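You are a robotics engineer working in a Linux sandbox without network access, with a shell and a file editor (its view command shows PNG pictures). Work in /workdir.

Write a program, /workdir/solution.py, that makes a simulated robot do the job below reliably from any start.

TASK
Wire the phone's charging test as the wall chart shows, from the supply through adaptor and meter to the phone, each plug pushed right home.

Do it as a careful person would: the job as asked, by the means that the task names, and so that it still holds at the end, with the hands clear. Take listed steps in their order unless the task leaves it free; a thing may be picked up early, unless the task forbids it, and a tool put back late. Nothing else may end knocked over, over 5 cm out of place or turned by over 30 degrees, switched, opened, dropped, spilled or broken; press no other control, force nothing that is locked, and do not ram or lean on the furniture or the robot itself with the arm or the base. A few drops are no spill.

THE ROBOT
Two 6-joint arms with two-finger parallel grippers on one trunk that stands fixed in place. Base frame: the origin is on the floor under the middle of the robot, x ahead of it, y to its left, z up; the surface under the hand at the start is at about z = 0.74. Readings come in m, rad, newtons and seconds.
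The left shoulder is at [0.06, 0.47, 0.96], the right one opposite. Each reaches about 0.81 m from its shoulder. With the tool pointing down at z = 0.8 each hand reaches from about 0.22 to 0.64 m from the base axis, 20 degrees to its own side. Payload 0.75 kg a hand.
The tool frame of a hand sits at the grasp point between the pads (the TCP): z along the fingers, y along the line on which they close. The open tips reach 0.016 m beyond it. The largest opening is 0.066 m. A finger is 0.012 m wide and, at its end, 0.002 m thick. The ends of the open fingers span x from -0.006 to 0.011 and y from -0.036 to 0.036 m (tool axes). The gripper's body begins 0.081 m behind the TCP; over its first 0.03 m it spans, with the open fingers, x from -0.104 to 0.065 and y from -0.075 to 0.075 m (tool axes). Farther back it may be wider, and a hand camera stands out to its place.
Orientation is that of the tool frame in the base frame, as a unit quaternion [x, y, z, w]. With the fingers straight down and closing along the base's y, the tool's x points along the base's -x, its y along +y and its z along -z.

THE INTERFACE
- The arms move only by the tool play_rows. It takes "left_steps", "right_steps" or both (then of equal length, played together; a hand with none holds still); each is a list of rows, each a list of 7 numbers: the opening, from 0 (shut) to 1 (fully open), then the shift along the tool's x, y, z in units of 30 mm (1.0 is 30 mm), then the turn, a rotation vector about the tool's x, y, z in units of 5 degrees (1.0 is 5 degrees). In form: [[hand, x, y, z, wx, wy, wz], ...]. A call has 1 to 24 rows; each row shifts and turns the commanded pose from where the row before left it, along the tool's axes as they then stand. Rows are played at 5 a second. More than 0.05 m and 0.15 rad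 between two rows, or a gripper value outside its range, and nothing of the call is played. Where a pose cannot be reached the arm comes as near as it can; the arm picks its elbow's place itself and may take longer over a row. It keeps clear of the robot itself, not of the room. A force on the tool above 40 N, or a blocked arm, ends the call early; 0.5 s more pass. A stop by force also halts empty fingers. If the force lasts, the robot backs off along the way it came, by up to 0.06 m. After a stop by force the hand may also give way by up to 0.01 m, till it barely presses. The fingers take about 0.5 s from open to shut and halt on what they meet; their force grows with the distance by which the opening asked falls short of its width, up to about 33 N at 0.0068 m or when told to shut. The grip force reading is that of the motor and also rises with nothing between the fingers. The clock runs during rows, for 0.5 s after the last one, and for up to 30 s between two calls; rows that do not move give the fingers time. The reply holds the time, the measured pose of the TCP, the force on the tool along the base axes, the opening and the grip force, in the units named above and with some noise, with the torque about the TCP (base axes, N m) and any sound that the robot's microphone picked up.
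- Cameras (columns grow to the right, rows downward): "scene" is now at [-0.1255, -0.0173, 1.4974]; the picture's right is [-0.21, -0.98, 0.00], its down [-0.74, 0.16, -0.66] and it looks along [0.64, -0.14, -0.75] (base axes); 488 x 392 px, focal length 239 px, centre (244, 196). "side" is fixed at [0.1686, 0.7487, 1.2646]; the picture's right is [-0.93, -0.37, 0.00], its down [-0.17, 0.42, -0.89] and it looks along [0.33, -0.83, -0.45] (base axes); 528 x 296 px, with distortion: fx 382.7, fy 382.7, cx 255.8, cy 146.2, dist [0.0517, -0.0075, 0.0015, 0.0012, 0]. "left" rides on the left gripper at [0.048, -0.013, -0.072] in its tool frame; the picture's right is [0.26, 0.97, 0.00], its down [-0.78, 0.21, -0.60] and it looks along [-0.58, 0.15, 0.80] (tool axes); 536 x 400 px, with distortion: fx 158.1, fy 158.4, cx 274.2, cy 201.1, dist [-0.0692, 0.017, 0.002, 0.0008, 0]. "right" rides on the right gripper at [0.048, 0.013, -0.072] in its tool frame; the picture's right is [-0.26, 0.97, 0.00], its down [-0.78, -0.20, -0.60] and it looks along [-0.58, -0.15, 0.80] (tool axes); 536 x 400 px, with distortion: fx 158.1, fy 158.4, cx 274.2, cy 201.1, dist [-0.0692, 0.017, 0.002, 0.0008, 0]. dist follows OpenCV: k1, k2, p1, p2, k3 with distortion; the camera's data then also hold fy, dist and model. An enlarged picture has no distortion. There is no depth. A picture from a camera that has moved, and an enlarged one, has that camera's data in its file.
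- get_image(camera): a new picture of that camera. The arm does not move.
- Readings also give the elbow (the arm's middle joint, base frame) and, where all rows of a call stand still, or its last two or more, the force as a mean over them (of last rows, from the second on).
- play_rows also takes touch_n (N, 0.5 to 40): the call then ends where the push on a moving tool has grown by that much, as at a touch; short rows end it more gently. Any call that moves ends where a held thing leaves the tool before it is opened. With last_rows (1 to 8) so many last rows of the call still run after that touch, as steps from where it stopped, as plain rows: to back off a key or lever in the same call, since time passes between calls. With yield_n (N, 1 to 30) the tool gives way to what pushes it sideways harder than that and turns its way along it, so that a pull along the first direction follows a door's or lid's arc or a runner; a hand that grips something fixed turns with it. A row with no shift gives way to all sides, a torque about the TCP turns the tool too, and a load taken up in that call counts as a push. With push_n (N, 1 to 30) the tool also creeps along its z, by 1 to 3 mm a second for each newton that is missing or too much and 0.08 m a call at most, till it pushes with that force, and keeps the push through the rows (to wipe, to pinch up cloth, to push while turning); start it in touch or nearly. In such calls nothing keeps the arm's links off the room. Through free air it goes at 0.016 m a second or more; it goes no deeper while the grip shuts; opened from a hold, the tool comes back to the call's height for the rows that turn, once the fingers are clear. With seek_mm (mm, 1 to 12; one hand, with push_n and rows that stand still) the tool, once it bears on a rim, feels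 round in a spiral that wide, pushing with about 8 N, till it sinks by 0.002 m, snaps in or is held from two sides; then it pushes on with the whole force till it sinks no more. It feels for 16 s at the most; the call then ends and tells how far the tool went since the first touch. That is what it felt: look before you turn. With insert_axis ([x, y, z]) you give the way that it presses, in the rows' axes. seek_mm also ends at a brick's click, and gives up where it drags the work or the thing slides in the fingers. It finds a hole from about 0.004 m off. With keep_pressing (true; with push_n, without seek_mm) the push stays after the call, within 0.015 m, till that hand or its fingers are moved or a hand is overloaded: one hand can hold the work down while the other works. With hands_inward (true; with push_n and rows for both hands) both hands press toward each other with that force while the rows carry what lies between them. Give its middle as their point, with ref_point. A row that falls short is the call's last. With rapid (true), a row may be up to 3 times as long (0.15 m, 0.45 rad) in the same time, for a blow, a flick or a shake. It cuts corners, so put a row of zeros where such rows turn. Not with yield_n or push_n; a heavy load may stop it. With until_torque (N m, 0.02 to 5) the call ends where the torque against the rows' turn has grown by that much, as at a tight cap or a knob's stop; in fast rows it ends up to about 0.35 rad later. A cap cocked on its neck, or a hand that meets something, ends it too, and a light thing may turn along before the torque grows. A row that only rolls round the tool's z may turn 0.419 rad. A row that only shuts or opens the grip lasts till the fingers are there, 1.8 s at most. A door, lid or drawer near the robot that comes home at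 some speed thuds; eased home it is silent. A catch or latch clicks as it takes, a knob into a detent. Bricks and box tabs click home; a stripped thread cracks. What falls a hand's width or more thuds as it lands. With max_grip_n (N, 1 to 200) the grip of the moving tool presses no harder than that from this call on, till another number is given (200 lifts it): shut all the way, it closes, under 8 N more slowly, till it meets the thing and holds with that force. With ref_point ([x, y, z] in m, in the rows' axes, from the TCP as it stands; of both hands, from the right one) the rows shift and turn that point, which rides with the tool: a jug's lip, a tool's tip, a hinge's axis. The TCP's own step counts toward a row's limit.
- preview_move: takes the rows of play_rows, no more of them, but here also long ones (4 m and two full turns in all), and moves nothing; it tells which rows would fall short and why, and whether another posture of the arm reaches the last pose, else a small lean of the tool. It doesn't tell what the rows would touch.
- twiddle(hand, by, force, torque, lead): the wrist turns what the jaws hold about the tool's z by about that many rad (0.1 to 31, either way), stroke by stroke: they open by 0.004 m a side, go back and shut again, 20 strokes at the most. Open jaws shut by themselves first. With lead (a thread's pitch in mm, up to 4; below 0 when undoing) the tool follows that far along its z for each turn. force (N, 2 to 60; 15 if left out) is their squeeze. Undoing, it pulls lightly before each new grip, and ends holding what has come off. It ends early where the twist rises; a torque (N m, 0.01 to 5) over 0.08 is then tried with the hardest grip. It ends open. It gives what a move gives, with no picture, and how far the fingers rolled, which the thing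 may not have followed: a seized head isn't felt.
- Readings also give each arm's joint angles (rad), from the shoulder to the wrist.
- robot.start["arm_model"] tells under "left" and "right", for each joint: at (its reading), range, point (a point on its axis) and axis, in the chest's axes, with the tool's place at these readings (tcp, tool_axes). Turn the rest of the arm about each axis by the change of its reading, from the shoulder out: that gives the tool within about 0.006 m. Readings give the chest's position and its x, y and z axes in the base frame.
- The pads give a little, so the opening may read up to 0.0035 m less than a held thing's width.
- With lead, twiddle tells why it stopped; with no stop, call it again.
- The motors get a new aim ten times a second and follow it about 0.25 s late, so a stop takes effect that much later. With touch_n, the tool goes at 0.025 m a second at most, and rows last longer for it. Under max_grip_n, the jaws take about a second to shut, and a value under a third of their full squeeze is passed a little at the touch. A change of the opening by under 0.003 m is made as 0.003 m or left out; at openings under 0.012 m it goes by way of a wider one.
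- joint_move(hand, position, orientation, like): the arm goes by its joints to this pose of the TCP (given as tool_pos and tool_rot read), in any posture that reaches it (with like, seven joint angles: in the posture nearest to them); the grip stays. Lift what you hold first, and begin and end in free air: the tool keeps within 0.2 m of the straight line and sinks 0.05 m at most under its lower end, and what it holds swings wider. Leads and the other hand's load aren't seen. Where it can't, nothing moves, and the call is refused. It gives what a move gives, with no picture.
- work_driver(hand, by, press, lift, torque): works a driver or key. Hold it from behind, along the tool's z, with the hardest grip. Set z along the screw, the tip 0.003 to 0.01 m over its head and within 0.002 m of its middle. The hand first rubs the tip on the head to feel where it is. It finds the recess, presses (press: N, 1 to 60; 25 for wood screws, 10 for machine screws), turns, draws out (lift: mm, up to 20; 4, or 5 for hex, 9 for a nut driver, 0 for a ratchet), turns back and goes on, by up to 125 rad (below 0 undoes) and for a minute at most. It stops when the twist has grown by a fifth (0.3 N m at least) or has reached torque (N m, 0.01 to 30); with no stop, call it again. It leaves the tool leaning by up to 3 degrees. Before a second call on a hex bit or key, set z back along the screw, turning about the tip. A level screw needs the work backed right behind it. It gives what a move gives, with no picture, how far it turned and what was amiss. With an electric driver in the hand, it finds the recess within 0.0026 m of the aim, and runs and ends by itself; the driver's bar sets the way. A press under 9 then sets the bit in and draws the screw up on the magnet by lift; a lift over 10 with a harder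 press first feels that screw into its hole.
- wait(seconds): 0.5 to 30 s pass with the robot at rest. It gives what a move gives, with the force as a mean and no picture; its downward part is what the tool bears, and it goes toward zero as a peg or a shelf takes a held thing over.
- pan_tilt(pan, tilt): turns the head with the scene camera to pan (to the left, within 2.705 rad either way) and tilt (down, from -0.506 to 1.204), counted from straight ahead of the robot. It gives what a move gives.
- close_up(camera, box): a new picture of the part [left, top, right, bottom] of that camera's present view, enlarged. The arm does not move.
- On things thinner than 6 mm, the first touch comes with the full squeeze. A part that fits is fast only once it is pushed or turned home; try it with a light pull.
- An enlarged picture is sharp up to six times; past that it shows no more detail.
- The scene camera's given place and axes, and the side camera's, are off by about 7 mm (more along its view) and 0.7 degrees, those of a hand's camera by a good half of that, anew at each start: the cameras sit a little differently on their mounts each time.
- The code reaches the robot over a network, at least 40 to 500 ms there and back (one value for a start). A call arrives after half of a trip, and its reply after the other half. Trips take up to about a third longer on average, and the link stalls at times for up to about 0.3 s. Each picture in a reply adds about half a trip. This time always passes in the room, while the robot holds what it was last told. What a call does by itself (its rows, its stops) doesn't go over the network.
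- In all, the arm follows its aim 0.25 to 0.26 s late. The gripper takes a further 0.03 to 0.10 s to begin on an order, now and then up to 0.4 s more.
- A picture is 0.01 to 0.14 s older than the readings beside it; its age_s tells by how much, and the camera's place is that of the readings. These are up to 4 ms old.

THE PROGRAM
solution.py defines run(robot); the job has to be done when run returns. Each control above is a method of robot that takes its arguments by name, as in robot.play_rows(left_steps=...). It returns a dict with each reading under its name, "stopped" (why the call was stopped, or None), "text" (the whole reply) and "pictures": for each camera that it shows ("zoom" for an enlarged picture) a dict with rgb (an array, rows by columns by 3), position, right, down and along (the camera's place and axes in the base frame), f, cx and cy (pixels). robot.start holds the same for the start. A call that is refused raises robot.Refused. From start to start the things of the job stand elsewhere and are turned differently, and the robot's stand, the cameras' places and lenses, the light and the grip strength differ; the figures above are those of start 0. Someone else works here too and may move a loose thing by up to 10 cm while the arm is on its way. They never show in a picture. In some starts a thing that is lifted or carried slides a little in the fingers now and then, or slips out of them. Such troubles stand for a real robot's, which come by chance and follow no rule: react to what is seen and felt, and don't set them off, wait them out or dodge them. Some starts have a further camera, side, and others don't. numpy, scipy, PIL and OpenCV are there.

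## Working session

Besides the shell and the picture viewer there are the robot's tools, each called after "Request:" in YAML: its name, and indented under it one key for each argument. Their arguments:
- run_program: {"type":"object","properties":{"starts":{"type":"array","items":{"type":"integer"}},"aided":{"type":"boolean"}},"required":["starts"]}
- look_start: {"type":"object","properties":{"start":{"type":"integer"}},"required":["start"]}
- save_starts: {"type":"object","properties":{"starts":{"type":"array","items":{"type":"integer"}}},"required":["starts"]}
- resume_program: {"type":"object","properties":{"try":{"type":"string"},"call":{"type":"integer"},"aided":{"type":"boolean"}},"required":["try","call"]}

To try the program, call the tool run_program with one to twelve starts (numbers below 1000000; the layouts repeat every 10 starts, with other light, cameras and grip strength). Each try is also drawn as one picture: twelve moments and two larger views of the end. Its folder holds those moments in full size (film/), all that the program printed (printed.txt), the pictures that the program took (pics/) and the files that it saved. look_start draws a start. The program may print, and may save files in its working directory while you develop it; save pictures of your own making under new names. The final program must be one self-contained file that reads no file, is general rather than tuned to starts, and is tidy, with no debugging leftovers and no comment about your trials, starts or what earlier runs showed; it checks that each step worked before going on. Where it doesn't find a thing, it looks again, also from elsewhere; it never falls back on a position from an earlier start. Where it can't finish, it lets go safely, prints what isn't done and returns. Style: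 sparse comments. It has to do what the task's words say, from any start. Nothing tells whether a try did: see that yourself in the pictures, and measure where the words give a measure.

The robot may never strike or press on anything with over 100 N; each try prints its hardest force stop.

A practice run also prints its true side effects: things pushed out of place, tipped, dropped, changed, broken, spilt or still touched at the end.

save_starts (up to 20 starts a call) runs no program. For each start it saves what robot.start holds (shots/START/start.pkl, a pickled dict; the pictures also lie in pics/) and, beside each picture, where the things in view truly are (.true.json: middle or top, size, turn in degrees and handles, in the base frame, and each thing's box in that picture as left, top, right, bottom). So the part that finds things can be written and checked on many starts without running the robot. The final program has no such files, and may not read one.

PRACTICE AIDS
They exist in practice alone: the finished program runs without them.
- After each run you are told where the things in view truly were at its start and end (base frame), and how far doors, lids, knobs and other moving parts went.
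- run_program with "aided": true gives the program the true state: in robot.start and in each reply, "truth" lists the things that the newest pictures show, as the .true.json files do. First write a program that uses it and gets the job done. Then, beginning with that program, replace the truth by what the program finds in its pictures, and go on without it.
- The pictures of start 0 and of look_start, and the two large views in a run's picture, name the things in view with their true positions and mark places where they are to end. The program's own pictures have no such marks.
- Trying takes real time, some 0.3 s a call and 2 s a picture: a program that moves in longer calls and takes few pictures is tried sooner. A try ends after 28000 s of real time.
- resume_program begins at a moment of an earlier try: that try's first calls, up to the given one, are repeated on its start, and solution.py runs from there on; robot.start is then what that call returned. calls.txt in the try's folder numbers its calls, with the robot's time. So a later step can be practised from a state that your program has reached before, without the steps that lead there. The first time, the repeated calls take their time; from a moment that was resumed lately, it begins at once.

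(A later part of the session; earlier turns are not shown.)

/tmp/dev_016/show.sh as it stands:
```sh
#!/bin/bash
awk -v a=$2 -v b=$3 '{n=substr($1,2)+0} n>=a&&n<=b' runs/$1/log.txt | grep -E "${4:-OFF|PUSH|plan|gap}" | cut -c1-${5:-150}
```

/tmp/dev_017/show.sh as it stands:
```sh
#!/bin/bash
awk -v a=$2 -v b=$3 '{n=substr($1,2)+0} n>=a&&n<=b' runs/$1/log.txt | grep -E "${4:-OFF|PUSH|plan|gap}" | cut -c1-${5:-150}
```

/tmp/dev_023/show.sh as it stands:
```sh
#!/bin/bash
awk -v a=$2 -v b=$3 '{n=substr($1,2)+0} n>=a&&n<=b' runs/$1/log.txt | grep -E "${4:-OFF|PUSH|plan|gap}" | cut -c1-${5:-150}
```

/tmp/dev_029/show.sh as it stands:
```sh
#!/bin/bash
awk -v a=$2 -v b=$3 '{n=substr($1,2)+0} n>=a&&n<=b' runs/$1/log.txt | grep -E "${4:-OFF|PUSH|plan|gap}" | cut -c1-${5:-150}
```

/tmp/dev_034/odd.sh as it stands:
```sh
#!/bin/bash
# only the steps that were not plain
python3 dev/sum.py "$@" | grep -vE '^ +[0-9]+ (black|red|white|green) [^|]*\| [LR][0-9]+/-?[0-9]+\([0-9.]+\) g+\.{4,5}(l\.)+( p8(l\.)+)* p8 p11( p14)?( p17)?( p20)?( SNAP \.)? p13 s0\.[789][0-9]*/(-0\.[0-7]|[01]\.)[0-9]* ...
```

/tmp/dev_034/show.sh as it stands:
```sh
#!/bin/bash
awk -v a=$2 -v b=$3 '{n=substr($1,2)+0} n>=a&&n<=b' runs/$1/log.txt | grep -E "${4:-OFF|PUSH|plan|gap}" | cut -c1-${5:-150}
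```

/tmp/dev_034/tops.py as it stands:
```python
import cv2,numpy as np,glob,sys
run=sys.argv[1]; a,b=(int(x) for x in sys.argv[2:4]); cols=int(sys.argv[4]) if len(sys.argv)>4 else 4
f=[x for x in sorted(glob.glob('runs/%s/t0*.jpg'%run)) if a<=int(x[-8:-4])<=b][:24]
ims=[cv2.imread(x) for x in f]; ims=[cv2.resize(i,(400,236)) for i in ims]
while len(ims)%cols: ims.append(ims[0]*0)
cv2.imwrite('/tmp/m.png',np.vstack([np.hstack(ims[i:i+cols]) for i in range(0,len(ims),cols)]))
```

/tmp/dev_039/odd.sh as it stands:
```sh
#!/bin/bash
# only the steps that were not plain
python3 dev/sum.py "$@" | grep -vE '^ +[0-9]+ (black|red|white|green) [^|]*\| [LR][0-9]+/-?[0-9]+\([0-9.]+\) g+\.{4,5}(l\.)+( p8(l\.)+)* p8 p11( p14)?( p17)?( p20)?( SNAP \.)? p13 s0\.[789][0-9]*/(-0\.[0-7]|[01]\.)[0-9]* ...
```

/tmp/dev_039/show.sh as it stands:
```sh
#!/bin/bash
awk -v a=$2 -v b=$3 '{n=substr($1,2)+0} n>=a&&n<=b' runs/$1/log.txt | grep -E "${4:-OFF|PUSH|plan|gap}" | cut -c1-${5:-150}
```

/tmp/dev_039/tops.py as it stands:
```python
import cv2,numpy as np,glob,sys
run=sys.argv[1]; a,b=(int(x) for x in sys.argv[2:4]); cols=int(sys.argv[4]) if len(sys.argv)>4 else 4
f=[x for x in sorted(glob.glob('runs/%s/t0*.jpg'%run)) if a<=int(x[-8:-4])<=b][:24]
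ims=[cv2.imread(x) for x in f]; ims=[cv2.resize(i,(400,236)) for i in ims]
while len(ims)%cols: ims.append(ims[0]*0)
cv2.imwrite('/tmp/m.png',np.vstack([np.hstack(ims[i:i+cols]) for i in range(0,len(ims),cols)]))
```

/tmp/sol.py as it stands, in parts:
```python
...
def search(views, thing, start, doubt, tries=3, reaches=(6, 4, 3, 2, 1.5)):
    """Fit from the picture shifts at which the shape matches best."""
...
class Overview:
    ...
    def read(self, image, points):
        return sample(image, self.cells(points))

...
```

View /tmp/m.png

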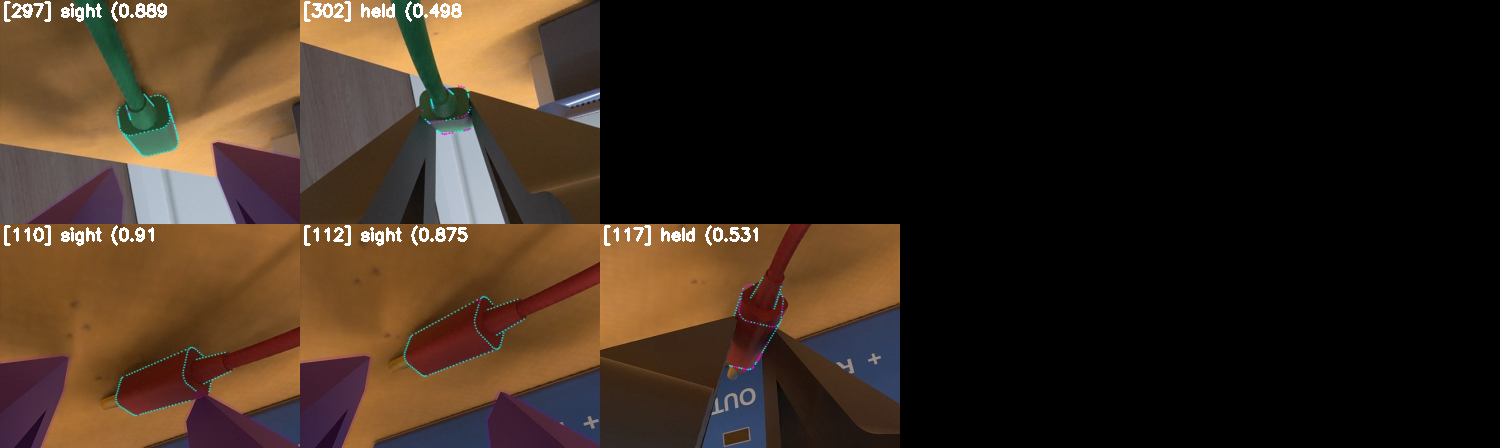

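Request:
run_program:
  starts: [133,143,153,163,173,124,134,140,150,132]

```text
start 133: the program ran to its end; ended at 829 s after 513 calls; force stops 0; side effects: none; picture: runs/041_start133/film.png
truly, at the start (base frame, m): black lead middle [0.251, 0.127, 0.743]; black test plug middle [0.329, 0.22, 0.745], turned -59.0 degrees; black test plug middle [0.37, 0.151, 0.745], turned -59.0 degrees; red lead middle [0.341, 0.048, 0.744]; red test plug middle [0.443, 0.116, 0.745], turned -75.0 degrees; red test plug middle [0.463, 0.039, 0.745], turned -75.0 degrees; white lead middle [0.27, -0.028, 0.743]; white wide plug middle [0.388, -0.023, 0.745], turned -107.0 degrees; white narrow plug middle [0.364, -0.099, 0.744], turned -108.0 degrees; green lead middle [0.365, -0.315, 0.742]; green wide plug middle [0.473, -0.266, 0.744], turned -86.0 degrees; green narrow plug middle [0.478, -0.346, 0.744], turned -86.0 degrees
truly, at the end (base frame, m): black lead middle [0.439, 0.189, 0.772]; black test plug middle [0.519, 0.13, 0.782], turned -111.0 degrees; black test plug middle [0.519, 0.292, 0.782], turned -90.0 degrees; red lead middle [0.411, 0.161, 0.763]; red test plug middle [0.519, 0.242, 0.782], turned -90.0 degrees; red test plug middle [0.519, 0.083, 0.782], turned -90.0 degrees; white lead middle [0.41, -0.031, 0.761]; white wide plug middle [0.518, 0.028, 0.782], turned -90.0 degrees; white narrow plug middle [0.517, -0.088, 0.782], turned -90.0 degrees; green lead middle [0.411, -0.212, 0.761]; green wide plug middle [0.518, -0.148, 0.782], turned -90.0 degrees; green narrow plug middle [0.517, -0.283, 0.782], turned -90.0 degrees; pink polishing cloth middle [0.34, 0.556, 0.758], its own corners [[0.343, 0.475, 0.741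], [0.279, 0.569, 0.741], [0.308, 0.667, 0.752], [0.385, 0.503, 0.741]], 38% lying open
black test plug into adaptor -: the plug has shifted too far in the fingers
white wide plug into adaptor OUT: the red cord is in the way
white wide plug into adaptor OUT: the red cord is in the way
white narrow plug into meter IN: the narrow plug is not where it was
All eight plugs are home.

start 143: the program ran to its end; ended at 946 s after 547 calls; force stops 0; side effects: none; picture: runs/041_start143/film.png
truly, at the start (base frame, m): black lead middle [0.251, 0.127, 0.743]; black test plug middle [0.329, 0.22, 0.745], turned -59.0 degrees; black test plug middle [0.37, 0.151, 0.745], turned -59.0 degrees; red lead middle [0.341, 0.048, 0.744]; red test plug middle [0.443, 0.116, 0.745], turned -75.0 degrees; red test plug middle [0.463, 0.039, 0.745], turned -75.0 degrees; white lead middle [0.27, -0.028, 0.743]; white wide plug middle [0.388, -0.023, 0.745], turned -107.0 degrees; white narrow plug middle [0.364, -0.099, 0.744], turned -108.0 degrees; green lead middle [0.365, -0.315, 0.742]; green wide plug middle [0.473, -0.266, 0.744], turned -86.0 degrees; green narrow plug middle [0.478, -0.346, 0.744], turned -86.0 degrees
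truly, at the end (base frame, m): black lead middle [0.411, 0.214, 0.761]; black test plug middle [0.519, 0.292, 0.782], turned -90.0 degrees; black test plug middle [0.519, 0.13, 0.782], turned -90.0 degrees; red lead middle [0.411, 0.163, 0.761]; red test plug middle [0.519, 0.242, 0.782], turned -90.0 degrees; red test plug middle [0.519, 0.082, 0.782], turned -90.0 degrees; white lead middle [0.41, -0.029, 0.761]; white wide plug middle [0.517, 0.028, 0.782], turned -90.0 degrees; white narrow plug middle [0.517, -0.088, 0.782], turned -90.0 degrees; green lead middle [0.411, -0.212, 0.761]; green wide plug middle [0.518, -0.148, 0.782], turned -90.0 degrees; green narrow plug middle [0.517, -0.283, 0.782], turned -90.0 degrees
black test plug into supply -: the plug has shifted too far in the fingers
white wide plug into adaptor OUT: the red cord is in the way
white wide plug into adaptor OUT: the fingers have not closed on the cord
white wide plug into adaptor OUT: the red cord is in the way
white wide plug into adaptor OUT: the red cord is in the way
All eight plugs are home.

start 153: the program ran to its end; ended at 908 s after 492 calls; force stops 0; side effects: none; picture: runs/041_start153/film.png
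truly, at the start (base frame, m): black lead middle [0.251, 0.127, 0.743]; black test plug middle [0.329, 0.22, 0.745], turned -59.0 degrees; black test plug middle [0.37, 0.152, 0.745], turned -59.0 degrees; red lead middle [0.341, 0.048, 0.744]; red test plug middle [0.443, 0.117, 0.745], turned -75.0 degrees; red test plug middle [0.463, 0.039, 0.745], turned -75.0 degrees; white lead middle [0.27, -0.028, 0.743]; white wide plug middle [0.388, -0.023, 0.745], turned -107.0 degrees; white narrow plug middle [0.364, -0.099, 0.744], turned -108.0 degrees; green lead middle [0.365, -0.314, 0.742]; green wide plug middle [0.473, -0.266, 0.744], turned -86.0 degrees; green narrow plug middle [0.479, -0.346, 0.744], turned -86.0 degrees
truly, at the end (base frame, m): black lead middle [0.412, 0.216, 0.761]; black test plug middle [0.519, 0.293, 0.782], turned -90.0 degrees; black test plug middle [0.519, 0.13, 0.782], turned -90.0 degrees; red lead middle [0.411, 0.162, 0.761]; red test plug middle [0.519, 0.243, 0.782], turned -90.0 degrees; red test plug middle [0.519, 0.083, 0.782], turned -90.0 degrees; white lead middle [0.409, -0.03, 0.761]; white wide plug middle [0.517, 0.028, 0.782], turned -90.0 degrees; white narrow plug middle [0.517, -0.087, 0.782], turned -90.0 degrees; green lead middle [0.411, -0.213, 0.761]; green wide plug middle [0.518, -0.147, 0.782], turned -90.0 degrees; green narrow plug middle [0.517, -0.282, 0.782], turned -90.0 degrees
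black test plug into supply -: the plug has shifted too far in the fingers
white wide plug into adaptor OUT: the red cord is in the way
white wide plug into adaptor OUT: the red cord is in the way
All eight plugs are home.

start 163: the program ran to its end; ended at 783 s after 446 calls; force stops 0; side effects: none; picture: runs/041_start163/film.png
truly, at the start (base frame, m): black lead middle [0.251, 0.127, 0.743]; black test plug middle [0.329, 0.22, 0.745], turned -59.0 degrees; black test plug middle [0.37, 0.151, 0.745], turned -59.0 degrees; red lead middle [0.341, 0.048, 0.744]; red test plug middle [0.443, 0.116, 0.745], turned -75.0 degrees; red test plug middle [0.463, 0.039, 0.745], turned -75.0 degrees; white lead middle [0.27, -0.028, 0.743]; white wide plug middle [0.388, -0.023, 0.745], turned -107.0 degrees; white narrow plug middle [0.364, -0.099, 0.744], turned -108.0 degrees; green lead middle [0.365, -0.315, 0.742]; green wide plug middle [0.473, -0.266, 0.744], turned -86.0 degrees; green narrow plug middle [0.478, -0.346, 0.744], turned -86.0 degrees
truly, at the end (base frame, m): black lead middle [0.411, 0.213, 0.761]; black test plug middle [0.519, 0.293, 0.782], turned -90.0 degrees; black test plug middle [0.519, 0.129, 0.782], turned -90.0 degrees; red lead middle [0.411, 0.16, 0.761]; red test plug middle [0.519, 0.242, 0.782], turned -90.0 degrees; red test plug middle [0.519, 0.083, 0.782], turned -90.0 degrees; white lead middle [0.409, -0.03, 0.761]; white wide plug middle [0.518, 0.028, 0.782], turned -90.0 degrees; white narrow plug middle [0.517, -0.088, 0.782], turned -90.0 degrees; green lead middle [0.411, -0.213, 0.761]; green wide plug middle [0.518, -0.148, 0.782], turned -90.0 degrees; green narrow plug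 middle [0.517, -0.283, 0.782], turned -90.0 degrees
white wide plug into adaptor OUT: the red cord is in the way
white wide plug into adaptor OUT: the red cord is in the way
All eight plugs are home.

start 173: the program ran to its end; ended at 770 s after 447 calls; force stops 0; side effects: none; picture: runs/041_start173/film.png
truly, at the start (base frame, m): black lead middle [0.251, 0.127, 0.743]; black test plug middle [0.329, 0.22, 0.745], turned -59.0 degrees; black test plug middle [0.37, 0.151, 0.745], turned -59.0 degrees; red lead middle [0.341, 0.048, 0.744]; red test plug middle [0.443, 0.116, 0.745], turned -75.0 degrees; red test plug middle [0.463, 0.039, 0.745], turned -75.0 degrees; white lead middle [0.27, -0.028, 0.743]; white wide plug middle [0.388, -0.023, 0.745], turned -107.0 degrees; white narrow plug middle [0.364, -0.099, 0.744], turned -108.0 degrees; green lead middle [0.365, -0.315, 0.742]; green wide plug middle [0.473, -0.266, 0.744], turned -86.0 degrees; green narrow plug middle [0.478, -0.346, 0.744], turned -86.0 degrees
truly, at the end (base frame, m): black lead middle [0.411, 0.213, 0.761]; black test plug middle [0.519, 0.292, 0.782], turned -90.0 degrees; black test plug middle [0.519, 0.13, 0.782], turned -90.0 degrees; red lead middle [0.411, 0.162, 0.761]; red test plug middle [0.519, 0.242, 0.782], turned -90.0 degrees; red test plug middle [0.519, 0.082, 0.782], turned -90.0 degrees; white lead middle [0.409, -0.03, 0.762]; white wide plug middle [0.518, 0.028, 0.782], turned -90.0 degrees; white narrow plug middle [0.517, -0.088, 0.782], turned -90.0 degrees; green lead middle [0.411, -0.213, 0.761]; green wide plug middle [0.518, -0.148, 0.782], turned -90.0 degrees; green narrow plug middle [0.517, -0.282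, 0.782], turned -90.0 degrees
white wide plug into adaptor OUT: the red cord is in the way
white wide plug into adaptor OUT: the fingers have not closed on the cord
white wide plug into adaptor OUT: the red cord is in the way
All eight plugs are home.

start 124: the program ran to its end; ended at 622 s after 407 calls; force stops 0; side effects: none; picture: runs/041_start124/film.png
truly, at the start (base frame, m): black lead middle [0.281, 0.27, 0.743]; black test plug middle [0.402, 0.276, 0.745], turned -106.0 degrees; black test plug middle [0.38, 0.199, 0.746], turned -106.0 degrees; red lead middle [0.382, 0.18, 0.743]; red test plug middle [0.494, 0.244, 0.745], turned -110.0 degrees; red test plug middle [0.466, 0.169, 0.745], turned -110.0 degrees; white lead middle [0.327, -0.005, 0.742]; white wide plug middle [0.44, -0.041, 0.744], turned -127.0 degrees; white narrow plug middle [0.391, -0.104, 0.744], turned -127.0 degrees; green lead middle [0.326, -0.286, 0.742]; green wide plug middle [0.441, -0.256, 0.744], turned -95.0 degrees; green narrow plug middle [0.433, -0.335, 0.744], turned -95.0 degrees; purple lens cloth middle [0.543, 0.49, 0.754], its own corners [[0.569, 0.524, 0.741], [0.53, 0.604, 0.741], [0.405, 0.5, 0.757], [0.522, 0.439, 0.741]], 44% lying open; pink polishing cloth middle [0.339, 0.556, 0.758], its own corners [[0.343, 0.476, 0.741], [0.279, 0.57, 0.741], [0.308, 0.667, 0.752], [0.385, 0.503, 0.741]], 38% lying open
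truly, at the end (base frame, m): black lead middle [0.422, 0.18, 0.765]; black test plug middle [0.519, 0.293, 0.782], turned -90.0 degrees; black test plug middle [0.519, 0.13, 0.782], turned -90.0 degrees; red lead middle [0.421, 0.144, 0.762]; red test plug middle [0.519, 0.243, 0.782], turned -90.0 degrees; red test plug middle [0.519, 0.083, 0.782], turned -90.0 degrees; white lead middle [0.41, -0.026, 0.761]; white wide plug middle [0.518, 0.028, 0.782], turned -90.0 degrees; white narrow plug middle [0.517, -0.087, 0.782], turned -90.0 degrees; green lead middle [0.411, -0.212, 0.761]; green wide plug middle [0.518, -0.148, 0.782], turned -90.0 degrees; green narrow plug middle [0.517, -0.282, 0.782], turned -90.0 degrees; pink polishing cloth middle [0.339, 0.556, 0.758], its own corners [[0.343, 0.476, 0.741], [0.279, 0.57, 0.741], [0.308, 0.667, 0.752], [0.385, 0.503, 0.741]], 38% lying open
black test plug into adaptor -: the red cord is in the way
white wide plug into adaptor OUT: the left arm is stopped: stopped in row 5 (left hand): the held thing left the tool; the commanded pose is now the measured one
All eight plugs are home.

start 134: the program ran to its end; ended at 675 s after 418 calls; force stops 0; side effects: none; picture: runs/041_start134/film.png
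truly, at the start (base frame, m): black lead middle [0.281, 0.27, 0.743]; black test plug middle [0.402, 0.275, 0.745], turned -106.0 degrees; black test plug middle [0.38, 0.199, 0.746], turned -106.0 degrees; red lead middle [0.383, 0.18, 0.743]; red test plug middle [0.494, 0.244, 0.745], turned -110.0 degrees; red test plug middle [0.466, 0.168, 0.745], turned -110.0 degrees; white lead middle [0.327, -0.006, 0.742]; white wide plug middle [0.44, -0.042, 0.744], turned -127.0 degrees; white narrow plug middle [0.391, -0.105, 0.744], turned -127.0 degrees; green lead middle [0.326, -0.286, 0.742]; green wide plug middle [0.441, -0.256, 0.744], turned -95.0 degrees; green narrow plug middle [0.433, -0.336, 0.744], turned -95.0 degrees
truly, at the end (base frame, m): black lead middle [0.424, 0.178, 0.765]; black test plug middle [0.519, 0.292, 0.782], turned -90.0 degrees; black test plug middle [0.519, 0.129, 0.782], turned -90.0 degrees; red lead middle [0.421, 0.144, 0.761]; red test plug middle [0.519, 0.242, 0.782], turned -90.0 degrees; red test plug middle [0.519, 0.082, 0.782], turned -90.0 degrees; white lead middle [0.41, -0.026, 0.761]; white wide plug middle [0.518, 0.027, 0.782], turned -90.0 degrees; white narrow plug middle [0.517, -0.088, 0.782], turned -90.0 degrees; green lead middle [0.411, -0.212, 0.761]; green wide plug middle [0.517, -0.148, 0.782], turned -90.0 degrees; green narrow plug middle [0.517, -0.282, 0.782], turned -90.0 degrees
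black test plug into adaptor -: the red cord is in the way
black test plug into adaptor -: the red cord is in the way
black test plug into adaptor -: the fingers have not closed on the cord
All eight plugs are home.

start 140: the program ran to its end; ended at 581 s after 381 calls; force stops 0; side effects: none; picture: runs/041_start140/film.png
truly, at the start (base frame, m): black lead middle [0.261, 0.118, 0.744]; black test plug middle [0.349, 0.214, 0.745], turned -56.0 degrees; black test plug middle [0.375, 0.131, 0.745], turned -60.0 degrees; red lead middle [0.298, 0.027, 0.744]; red test plug middle [0.423, 0.025, 0.745], turned -107.0 degrees; red test plug middle [0.391, -0.05, 0.745], turned -112.0 degrees; white lead middle [0.33, -0.081, 0.742]; white wide plug middle [0.448, -0.077, 0.744], turned -108.0 degrees; white narrow plug middle [0.423, -0.153, 0.744], turned -108.0 degrees; green lead middle [0.263, -0.268, 0.742]; green wide plug middle [0.367, -0.212, 0.744], turned -82.0 degrees; green narrow plug middle [0.378, -0.292, 0.744], turned -82.0 degrees
truly, at the end (base frame, m): black lead middle [0.361, 0.16, 0.761]; black test plug middle [0.469, 0.243, 0.782], turned -90.0 degrees; black test plug middle [0.469, 0.08, 0.782], turned -90.0 degrees; red lead middle [0.369, 0.117, 0.776]; red test plug middle [0.469, 0.193, 0.782], turned 90.0 degrees; red test plug middle [0.469, 0.033, 0.782], turned 107.0 degrees; white lead middle [0.36, -0.077, 0.761]; white wide plug middle [0.468, -0.022, 0.782], turned -90.0 degrees; white narrow plug middle [0.467, -0.137, 0.782], turned -90.0 degrees; green lead middle [0.361, -0.262, 0.761]; green wide plug middle [0.468, -0.197, 0.782], turned -90.0 degrees; green narrow plug middle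 [0.467, -0.332, 0.782], turned -90.0 degrees
red test plug into adaptor +: the white cord is in the way
All eight plugs are home.

start 150: the program ran to its end; ended at 698 s after 398 calls; force stops 0; side effects: none; picture: runs/041_start150/film.png
truly, at the start (base frame, m): black lead middle [0.261, 0.118, 0.744]; black test plug middle [0.349, 0.213, 0.745], turned -56.0 degrees; black test plug middle [0.375, 0.131, 0.745], turned -60.0 degrees; red lead middle [0.298, 0.026, 0.744]; red test plug middle [0.423, 0.025, 0.745], turned -107.0 degrees; red test plug middle [0.391, -0.05, 0.745], turned -112.0 degrees; white lead middle [0.33, -0.081, 0.742]; white wide plug middle [0.448, -0.078, 0.744], turned -108.0 degrees; white narrow plug middle [0.423, -0.153, 0.744], turned -108.0 degrees; green lead middle [0.263, -0.268, 0.742]; green wide plug middle [0.367, -0.212, 0.744], turned -82.0 degrees; green narrow plug middle [0.378, -0.292, 0.744], turned -82.0 degrees
truly, at the end (base frame, m): black lead middle [0.361, 0.162, 0.762]; black test plug middle [0.469, 0.242, 0.782], turned -90.0 degrees; black test plug middle [0.469, 0.079, 0.782], turned -90.0 degrees; red lead middle [0.361, 0.114, 0.761]; red test plug middle [0.469, 0.192, 0.782], turned -90.0 degrees; red test plug middle [0.469, 0.032, 0.782], turned -90.0 degrees; white lead middle [0.36, -0.077, 0.761]; white wide plug middle [0.468, -0.023, 0.782], turned -90.0 degrees; white narrow plug middle [0.467, -0.138, 0.782], turned -90.0 degrees; green lead middle [0.361, -0.262, 0.761]; green wide plug middle [0.468, -0.198, 0.782], turned -90.0 degrees; green narrow plug middle [0.467, -0.332, 0.782], turned -90.0 degrees
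red test plug into adaptor +: the white cord is in the way
All eight plugs are home.

start 132: the program ran to its end; ended at 678 s after 383 calls; force stops 0; side effects: none; picture: runs/041_start132/film.png
truly, at the start (base frame, m): black lead middle [0.317, 0.26, 0.743]; black test plug middle [0.417, 0.329, 0.745], turned -74.0 degrees; black test plug middle [0.437, 0.252, 0.745], turned -77.0 degrees; red lead middle [0.319, 0.166, 0.744]; red test plug middle [0.441, 0.178, 0.745], turned -102.0 degrees; red test plug middle [0.42, 0.1, 0.745], turned -108.0 degrees; white lead middle [0.371, 0.062, 0.742]; white wide plug middle [0.489, 0.074, 0.744], turned -103.0 degrees; white narrow plug middle [0.468, -0.003, 0.744], turned -104.0 degrees; green lead middle [0.38, -0.149, 0.742]; green wide plug middle [0.486, -0.098, 0.744], turned -84.0 degrees; green narrow plug middle [0.494, -0.177, 0.744], turned -84.0 degrees; purple lens cloth middle [0.543, 0.59, 0.754], its own corners [[0.569, 0.624, 0.741], [0.53, 0.704, 0.741], [0.405, 0.6, 0.757], [0.523, 0.539, 0.741]], 44% lying open
truly, at the end (base frame, m): black lead middle [0.411, 0.313, 0.761]; black test plug middle [0.519, 0.392, 0.782], turned -90.0 degrees; black test plug middle [0.519, 0.229, 0.782], turned -90.0 degrees; red lead middle [0.411, 0.264, 0.762]; red test plug middle [0.519, 0.342, 0.782], turned -90.0 degrees; red test plug middle [0.519, 0.182, 0.782], turned -90.0 degrees; white lead middle [0.41, 0.073, 0.761]; white wide plug middle [0.517, 0.128, 0.782], turned -90.0 degrees; white narrow plug middle [0.517, 0.013, 0.782], turned -90.0 degrees; green lead middle [0.411, -0.113, 0.761]; green wide plug middle [0.517, -0.048, 0.782], turned -90.0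 degrees; green narrow plug middle [0.517, -0.183, 0.782], turned -90.0 degrees
red test plug into adaptor +: the white cord is in the way
All eight plugs are home.
```

```bash
cd /workdir && dev/odd.sh runs/041* | cut -c1-230 | head -70; for s in 143 173; do dev/show.sh 041_start$s 150 420 'shift|SETBACK|gap|settle' 220 | sed -E 's/\[-?[0-9.]+( -?[0-9.]+){5}\] ?//g' | grep -B7 -A0 'not closed on the cord'; done; dev/show.sh 041_start134 50 150 'shift|SETBACK|gap|settle|sight' 220 | sed -E 's/\[-?[0-9.]+( -?[0-9.]+){5}\] ?//g' | grep -B10 'not closed on the cord'; python3 dev/tops.py 041_start143 200 430 5 && cp /tmp/m.png /tmp/m1.png && python3 dev/tops.py 041_start163 165 300 5 && python3 -c "
import cv2,numpy as np
cv2.imwrite('/tmp/m.png',np.vstack([cv2.imread(f) for f in ('/tmp/m1.png','/tmp/m.png')]))"
```

```text
## runs/041_start124
   16 black test supply - | L45/0(0.3) ggg....l. p8 p11 p14 p17 p13 SNAP s0.94/0.571
   60 black test adaptor - | L40/0(0.4) g [73 SETBACK the red cord is in the way] s0.39/-0.670
   74 black test adaptor - | Lshift-black-cord(0.3) g s0.41/-8.8
  220 white wide adaptor OUT | L40/0(1) gg <237 stopped in row 5 (left hand): the held thingleft the > [241 SETBACK the left arm is stopped: stopped in row 5 (left hand): the held thingleft the tool; the commanded pose is now the 
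## runs/041_start132
   98 red test supply + | L45/0(0.3) g....l. p8 p11 p14 p17l.l. p8 p11 p14 p17 SNAP . p13 s0.88/0.359
  151 red test adaptor + | L40/15(1.4) g [164 SETBACK the white cord is in the way] s0.36/-10.0
  165 red test adaptor + | Lshift-red-cord(0.4) g s0.36/-9.5
  375 check | s0.89/0.301 s0.84/0.328 s0.88/0.323 s0.87/0.236 s0.92/0.071 s0.83/0.351 s0.92/-0.248 s0.82/-1.04
## runs/041_start133
   60 black test adaptor - | L35/0(0.7) gg. [89 SETBACK the plug has shifted too far in the fingers] s0.45/-8.9
  219 white wide adaptor OUT | L40/15(2.0) g [232 SETBACK the red cord is in the way] s0.43/-5.4
  233 white wide adaptor OUT | Lshift-white-cord(0.7) g Lshift-white-cord(2.2) g s0.41/-5.4
  269 white wide adaptor OUT | L45/0(1.1) gg [284 SETBACK the red cord is in the way] s0.45/-5.6
  285 white wide adaptor OUT | Lshift-white-cord(0.7) g s0.45/-5.7
  310 white wide adaptor OUT | Lshift-white-wide(2.2) g s0.41/-11.7
  333 white wide adaptor OUT | L40/0(1.0) g....l. p8 p11 p14 SNAP p13 s0.94/0.522
  372 white narrow meter IN | R40/0(0.7) [382 SETBACK the narrow plug is not where it was] s0.55/-0.411
## runs/041_start134
   61 black test adaptor - | L40/0(0.4) g [74 SETBACK the red cord is in the way] s0.39/-14.2
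   75 black test adaptor - | Lshift-black-cord(0.4) g s0.39/3.6
   96 black test adaptor - | L45/0(2.5) gg [111 SETBACK the red cord is in the way] s0.39/3.5
  112 black test adaptor - | Lshift-red-cord(0.6) g [126 SETBACK the fingers have not closed on the cord] s0.40/3.45
  328 green wide meter OUT | R40/0(0.3) g....l. p8 p11 p14l. p8 p11 p14 SNAP . p13 s0.92/0.185
## runs/041_start140
  138 red test adaptor + | L40/0(1.7) gg [153 SETBACK the white cord is in the way] s0.47/-6.0
  154 red test adaptor + | Lshift-red-cord(1.0) gg s0.35/-6.3
  337 green narrow phone IN | R40/0(0.2) gg....l. p8 SNAP . p13 s0.83/1.58
## runs/041_start143
   16 black test supply - | L30/0(0.5) gg.... [51 SETBACK the plug has shifted too far in the fingers] s0.31/-9.4
   92 black test adaptor - | L40/0(0.5) gg....l. p8 p11 p14 p17 SNAP . p13 s0.89/-1.02
  215 white wide adaptor OUT | L40/0(2.1) g [228 SETBACK the red cord is in the way] s0.36/-13.6
  229 white wide adaptor OUT | Lshift-white-cord(0.7) g Lshift-white-cord(1.0) g Lshift-white-cord(1.8) g [267 SETBACK the fingers have not closed on the cord] s0.38/-6.1
  268 white wide adaptor OUT | L45/0(4.0) g [281 SETBACK the red cord is in the way] s0.38/-6.3
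  282 white wide adaptor OUT | Lshift-red-cord(1.5) g Lshift-white-cord(1.7) g Lshift-white-cord(2.8) g s0.40/-6.1
  329 white wide adaptor OUT | L35/0(2.0) g [342 SETBACK the red cord is in the way] s0.41/-6.2
  343 white wide adaptor OUT | Lshift-white-cord(0.4) gg s0.36/-6.0
## runs/041_start150
  147 red test adaptor + | L40/0(1.7) gg [162 SETBACK the white cord is in the way] s0.36/-7.9
  163 red test adaptor + | Lshift-red-cord(1.0) gg s0.35/-7.8
## runs/041_start153
   16 black test supply - | L30/-15(0.7) gg....l.l. p8 p11 p14 p17 p20 [66 SETBACK the plug has shifted too far in the fingers] s0.35/-9.0
   67 black test supply - | L40/0(0.5) gg....l. p8 p11 p14 p17 p20 p13 SNAP s0.93/0.062
  233 white wide adaptor OUT | L40/15(2.0) g [246 SETBACK the red cord is in the way] s0.44/-6.0
  247 white wide adaptor OUT | Lshift-white-cord(0.7) g Lshift-white-cord(1.5) g s0.43/-5.9
  283 white wide adaptor OUT | L45/0(1.9) ggg [300 SETBACK the red cord is in the way] s0.46/-6.2
  301 white wide adaptor OUT | Lshift-white-cord(0.4) gg s0.44/-6.3
## runs/041_start163
  182 white wide adaptor OUT | L40/15(2.0) gg [197 SETBACK the red cord is in the way] s0.38/-5.6
  198 white wide adaptor OUT | Lshift-white-cord(0.7) g Lshift-white-cord(2.0) g s0.39/-5.7
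  234 white wide adaptor OUT | L45/0(1.1) g [247 SETBACK the red cord is in the way] s0.38/-5.6
  248 white wide adaptor OUT | Lshift-white-cord(0.6) g s0.41/-5.6
## runs/041_start173
  182 white wide adaptor OUT | L40/15(2.0) g [195 SETBACK the red cord is in the way] s0.37/-5.6
  196 white wide adaptor OUT | Lshift-white-cord(0.7) g Lshift-white-cord(2.0) g [223 SETBACK the fingers have not closed on the cord] s0.38/-5.6
  224 white wide adaptor OUT | L45/0(3.9) g [237 SETBACK the red cord is in the way] s0.34/-5.4
  238 white wide adaptor OUT | Lshift-red-cord(1.4) g Lshift-white-cord(1.3) g s0.38/-5.4
[189] gap 9.9 [0.00 1.00 -0.10]
[228] SETBACK the red cord is in the way
[231] plan left shift-white-cord 0.752 [0.94 -0.00 0.34] 0 [0.444 0.090 0.742] -24 [0.423 0.059 0.742] -24
[242] plan left shift-white-cord 1.07 [1.00 -0.00 0.00] 0 [0.372 0.103 0.742] 0 [0.254 0.103 0.742] 0
[253] plan left shift-white-cord 1.82 [1.00 -0.00 0.00] 0 [0.338 0.104 0.742] 0 [0.244 0.103 0.742] 0
[261] settle 1.81 [-2.5 3.0 3.8]
[263] gap 0 [2.00 -3.20 -1.50]
[267] SETBACK the fingers have not closed on the cord
[152] settle 0.378 [-6.0 9.1 5.1]
[154] gap 9.9 [0.300 0.600 0.300]
[195] SETBACK the red cord is in the way
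[198] plan left shift-white-cord 0.752 [0.94 -0.00 0.34] 0 [0.434 0.079 0.742] -24 [0.413 0.048 0.742] -24
[209] plan left shift-white-cord 2.09 [1.00 -0.00 0.00] 0 [0.327 0.093 0.742] 0 [0.256 0.092 0.742] 0
[217] settle 1.75 [-4.9 8.2 3.1]
[219] gap 0 [-0.100 0.600 -0.300]
[223] SETBACK the fingers have not closed on the cord
[91] settle -1.1 [1.6 -1.6 3.7]
[102] #43 sight (0.921 121) [8.8 -14.1 2.7] [-0.24 -2.50 1.85] []
[105] #44 sight (0.873 128) [-2.29 3.36 0.55] [0.295 0.681 0.216] []
[107] #45 sight (0.857 128) [-0.21 0.38 -1.10] [0.051 0.059 0.037] []
[111] SETBACK the red cord is in the way
[114] plan left shift-red-cord 0.683 [-1.00 0.00 0.00] 0 [0.358 0.168 0.742] -156 [0.376 0.126 0.742] -156
[117] #48 sight (0.996 80) [16.6 -17.2 2.0] [-0.9 0.3 8.8] [-0.86]
[120] #49 sight (0.99 80) [-2.6 1.0 -5.7] [-0.88 -0.05 -0.42] [-0.82]
[121] settle 4.45 [-0.5 -0.3 11.7]
[123] gap 0 [-3.00 2.90 -1.30]
[126] SETBACK the fingers have not closed on the cord
```

View /tmp/m.png

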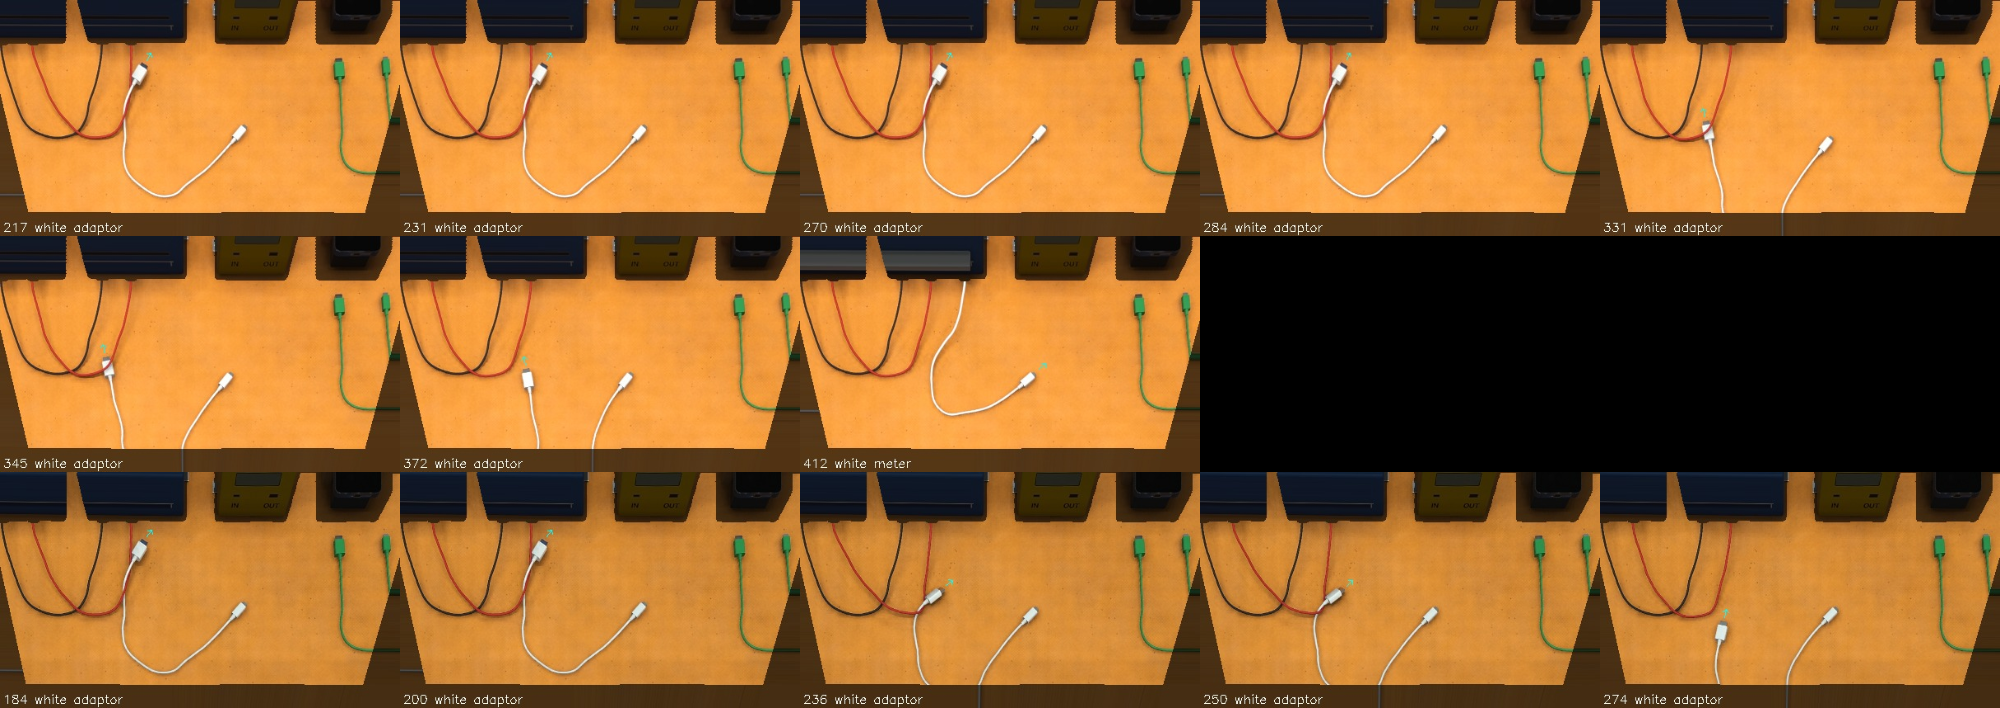

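```bash
cd /workdir && cat > /tmp/st2.py <<'E'
import re,glob,numpy as np
for f in sorted(glob.glob('runs/03[89]_*/log.txt')+glob.glob('runs/04*/log.txt')):
    cord=False; s=[]
    for l in open(f).read().split('\n'):
        if ' plan ' in l: cord='-cord' in l; s=[]
        m=re.search(r'settle (\S+) \[([^\]]*)\]',l)
        if m and cord: s.append('%.1f(%.0f)'%(float(m.group(1)),float(m.group(2).split()[2])))
        m=re.search(r'\] gap (\S+)',l)
        if m and cord: print('gap',m.group(1),' '.join(s)); cord=False
E
python3 /tmp/st2.py | sort | paste - - - | column -t -s$'\t'; dev/show.sh 041_start143 28 52 'held|OFF|TAP|PUSH|gap' 160;  dev/show.sh 041_start153 28 66 'held|OFF|TAP|PUSH|gap' 160 | tail -22; dev/show.sh 041_start133 72 89 'held|OFF|TAP|PUSH|gap' 160
```

```text
[30] gap 9.9 [2.00 -3.20 0.30]
[32] #12 held (0.904 111) [0.48 -0.01 2.63] [-0.16 -2.51 -0.29]
[34] #13 held (0.794 109) [0.161 0.045 -0.035] [-0.011 0.028 0.198]
[34] OFF [-42.9 -4.0 63.4] [4.5 0.3 -7.3] [-6.3 3.3 2.8]
[37] #15 held (0.86 110) [-0.036 0.017 0.034] [0.073 -0.231 0.115]
[37] OFF [-13.1 -4.5 2.5] [0.336 -0.408 0.508] [-7.1 3.4 2.0]
[38] TAP False [0.200 0.200]
[39] #17 held (0.857 110) [-0.014 -0.031 -0.032] [-0.046 0.078 -0.018]
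[39] OFF [-5.0 1.2 -1.5] [0.266 -0.071 0.335] [-8.1 3.4 2.9]
[40] TAP False [0.200 0.200]
[41] #19 held (0.869 110) [-0.114 0.007 0.361] [0.12 -2.50 0.13]
[41] OFF [-3.6 0.2 1.1] [-0.13 -2.36 -0.05] [-7.4 3.6 1.3]
[41] OFF [-2.91 0.15 0.27] [-0.039 -0.254 -0.311] [-6.4 4.8 3.4]
[42] TAP True [0.200 0.200]
[43] #21 held (0.868 110) [0.011 0.003 0.010] [0.059 -0.122 0.004]
[43] OFF [3.9 2.9 0.9] [0.116 -0.220 0.105] [-10.6 1.9 3.6]
[44] TAP True [0.200 0.200]
[45] #23 held (0.852 110) [-0.035 0.028 0.054] [0.033 -0.052 0.097]
[45] OFF [4.1 1.3 1.2] [-0.255 -0.213 0.706] [-10.3 1.4 4.2]
[45] PUSH 8
[47] #25 held (0.852 110) [-0.087 0.087 0.753] [-0.21 -2.61 0.26]
[47] OFF [4.1 1.1 0.5] [0.25 -2.37 0.51] [-21.3 6.4 8.0]
[47] PUSH 11
[49] #27 held (0.847 109) [-0.133 0.044 0.357] [-0.29 -1.14 0.13]
[49] OFF [3.8 0.9 0.2] [0.08 -1.20 0.28] [-24.8 4.8 6.5]
[49] PUSH 14
[51] #29 held (0.814 110) [-0.28 -0.01 0.85] [-0.24 -2.89 0.01]
[51] OFF [3.9 0.9 0.1] [0.36 -2.93 0.00] [-26.6 6.2 5.5]
[51] PUSH 17
[53] #31 held (0.845 111) [-0.45 -0.03 0.92] [-0.28 -3.39 -0.03]
[53] OFF [3.6 0.8 -0.1] [0.39 -3.47 -0.35] [-31.8 5.4 3.7]
[53] PUSH 20
[55] #33 held (0.876 111) [-1.17 -0.03 1.31] [-0.9 -5.2 -0.1]
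[55] OFF [3.6 0.7 -0.2] [0.1 -5.6 -1.0] [-34.2 4.8 1.4]
[73] gap 10.1 [-0.200 -0.500 0.000]
[75] #38 held (0.901 112) [1.16 0.00 0.70] [1.89 -0.58 -0.31]
[79] #39 held (0.881 113) [-0.22 0.10 3.06] [1.3 -29.8 0.9]
[79] OFF [-42.1 -3.1 79.0] [0.0 -30.2 -1.2] [-5.9 8.1 2.6]bash: column: command not found
```

```bash
cd /workdir; cat dev/build.sh; wc -l dev/p*.py solution.py; ls runs | tail -3
```

```text
#!/bin/bash
cd /workdir
if [ "$1" = final ]; then cat dev/p[1-8]_*.py | grep -v '#dbg' > solution.py; else cat dev/p[1-9]_*.py > solution.py; fi
python3 -m py_compile solution.py && wc -l solution.py
   121 dev/p1_geom.py
   183 dev/p2_fit.py
   300 dev/p3_model.py
   260 dev/p4_arm.py
   166 dev/p5_see.py
   345 dev/p6_hand.py
   460 dev/p7_job.py
    76 dev/p9_dbg.py
    63 dev/pba.py
    20 dev/ph.py
    33 dev/phba.py
    29 dev/phba2.py
    19 dev/pushes.py
  1911 solution.py
  3986 total
041_start153
041_start163
041_start173
```

```bash
cd /workdir; cat dev/odd.sh; cat dev/sum.py | head -60; cat /tmp/ed.py
```

```text
#!/bin/bash
# only the steps that were not plain
python3 dev/sum.py "$@" | grep -vE '^ +[0-9]+ (black|red|white|green) [^|]*\| [LR][0-9]+/-?[0-9]+\([0-9.]+\) g+\.{4,5}(l\.)+( p8(l\.)+)* p8 p11( p14)?( p17)?( p20)?( SNAP \.)? p13 s0\.[789][0-9]*/(-0\.[0-7]|[01]\.)[0-9]*$' | grep -vE 'check \|( s0\.[789][0-9]*/(-0\.[0-7]|[01]\.)[0-9]*){8}$' | cut -c1-330
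import sys,re,glob
for d in sys.argv[1:]:
    print('##',d)
    cur=None
    for l in list(open(d+'/log.txt'))+['[0] ===== end']:
        n=re.match(r'\[(\d+)\]',l); 
        if not n: continue
        n=int(n.group(1)); t=l.split(' ',1)[1].strip()
        if t.startswith('====='):
            if cur: print(' ',cur['h'],'|',re.sub(r'(?<=[.gl]) (?=[.gl])|(?<=[0-9l]) \.','',' '.join(cur['e'])))
            cur=dict(h='%3d %s'%(n,t[6:]),e=[])
        elif cur is None: continue
        elif t.startswith('plan'): cur['e'].append(t.split()[1][0].upper()+t.split()[2]+'(%s)'%t.split()[3][:3])
        elif ' seated' in t: cur['e'].append('s%s/%s'%(t.split()[2][1:5],re.search(r'\[(\S+)',t).group(1)))
        elif t.startswith('PREGRASP'): cur['e'].append('g')
        elif t.startswith('OFF'): cur['e'].append('.')
        elif t.startswith('TAP True'): cur['e'].append('l')
        elif t.startswith('PUSH'): cur['e'].append('p'+t.split()[1])
        elif t.startswith('TEXT'): cur['e'].append('SNAP' if 'snap' in t else '<%d %s>'%(n,t[6:60]))
        elif t.startswith(('SETBACK','NOTE')): cur['e'].append('[%d %s]'%(n,t))
        if cur: cur['e']=[x for x in cur['e']]
def sub(f,a,b):
    f='/workdir/dev/'+f; s=open(f).read(); assert s.count(a)==1,(f,s.count(a),a); open(f,'w').write(s.replace(a,b))
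```

```bash
cd /workdir; cat /tmp/st2.py; python3 /tmp/st2.py 2>&1 | tail -70
```

```text
import re,glob,numpy as np
for f in sorted(glob.glob('runs/03[89]_*/log.txt')+glob.glob('runs/04*/log.txt')):
    cord=False; s=[]
    for l in open(f).read().split('\n'):
        if ' plan ' in l: cord='-cord' in l; s=[]
        m=re.search(r'settle (\S+) \[([^\]]*)\]',l)
        if m and cord: s.append('%.1f(%.0f)'%(float(m.group(1)),float(m.group(2).split()[2])))
        m=re.search(r'\] gap (\S+)',l)
        if m and cord: print('gap',m.group(1),' '.join(s)); cord=False
gap 1.9 3.2(12)
gap 2.5 2.1(4)
gap 1 3.7(19)
gap 1.3 5.4(24)
gap 1.6 2.1(12)
gap 2.2 0.9(12) 4.0(19)
gap 2 0.3(4) 2.0(7)
gap 1.5 -0.1(5) 1.9(13)
gap 0 1.6(3)
gap 2.5 0.4(3) 1.4(10) 4.0(15)
gap 2.5 -0.3(3) 0.5(7) 2.4(11)
gap 1.8 1.4(3) 0.4(6) 3.2(15)
gap 1.4 0.6(8) 2.9(21)
gap 2 0.2(9) 3.3(13)
gap 2.4 0.0(7) 2.6(8)
gap 2.4 3.6(14)
gap 1.2 3.6(8)
gap 1.2 0.5(5) 2.7(15)
gap 1.8 0.3(3) 0.7(5) 3.0(13)
gap 2.8 1.2(4) 2.4(14)
gap 2.5 0.9(4) 3.8(17)
gap 2.5 1.7(3)
gap 1.9 2.6(11)
gap 2.1 1.4(9) 4.4(16)
gap 2 0.9(4) 0.4(9) 3.4(12)
gap 1.9 1.6(4)
gap 2.5 1.1(3) 0.9(3) 1.4(9) 4.7(15)
gap 2.5 0.2(4) 1.3(13) 3.9(17)
gap 2.5 0.8(4) 0.7(10) 4.4(15)
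gap 1.6 2.7(12)
gap 2.5 3.3(13)
gap 1.4 2.3(14)
gap 1.9 1.0(4) 3.5(10)
gap 1.3 0.3(3) 1.7(8)
gap 2.2 0.5(4) -0.8(5) 2.0(11)
gap 2.2 0.0(4) -0.0(4) 0.6(7) 3.6(18)
gap 2.6 0.9(4) -0.4(3) 1.7(9)
gap 2.2 -0.7(3) 0.2(4) 2.2(14)
gap 2 1.5(4) 1.4(9) 5.6(15)
gap 1.7 1.7(9)
gap 1.9 1.1(4) 2.1(12)
gap 2.1 0.7(4) 0.8(8) 4.1(15)
gap 2.4 -1.6(4) 1.4(3) 2.4(13)
gap 1.7 3.7(16)
gap 0 4.5(12)
gap 2.2 1.2(9) 5.2(13)
gap 0 1.8(4)
gap 2.1 -0.4(4) 0.1(3) 2.4(8)
gap 1.5 -0.1(2) 0.7(4) 2.1(11)
gap 2 0.9(7) 3.3(10)
gap 1.4 -0.4(3) 0.0(3) 1.7(6)
gap 1.9 0.5(4) -1.1(8) 2.3(13)
gap 2.5 0.2(4) 1.4(7) 4.5(17)
gap 2.3 1.1(4) 2.0(13)
gap 0 1.8(3)
gap 2.2 1.3(4) 0.0(7) 2.7(13)
```

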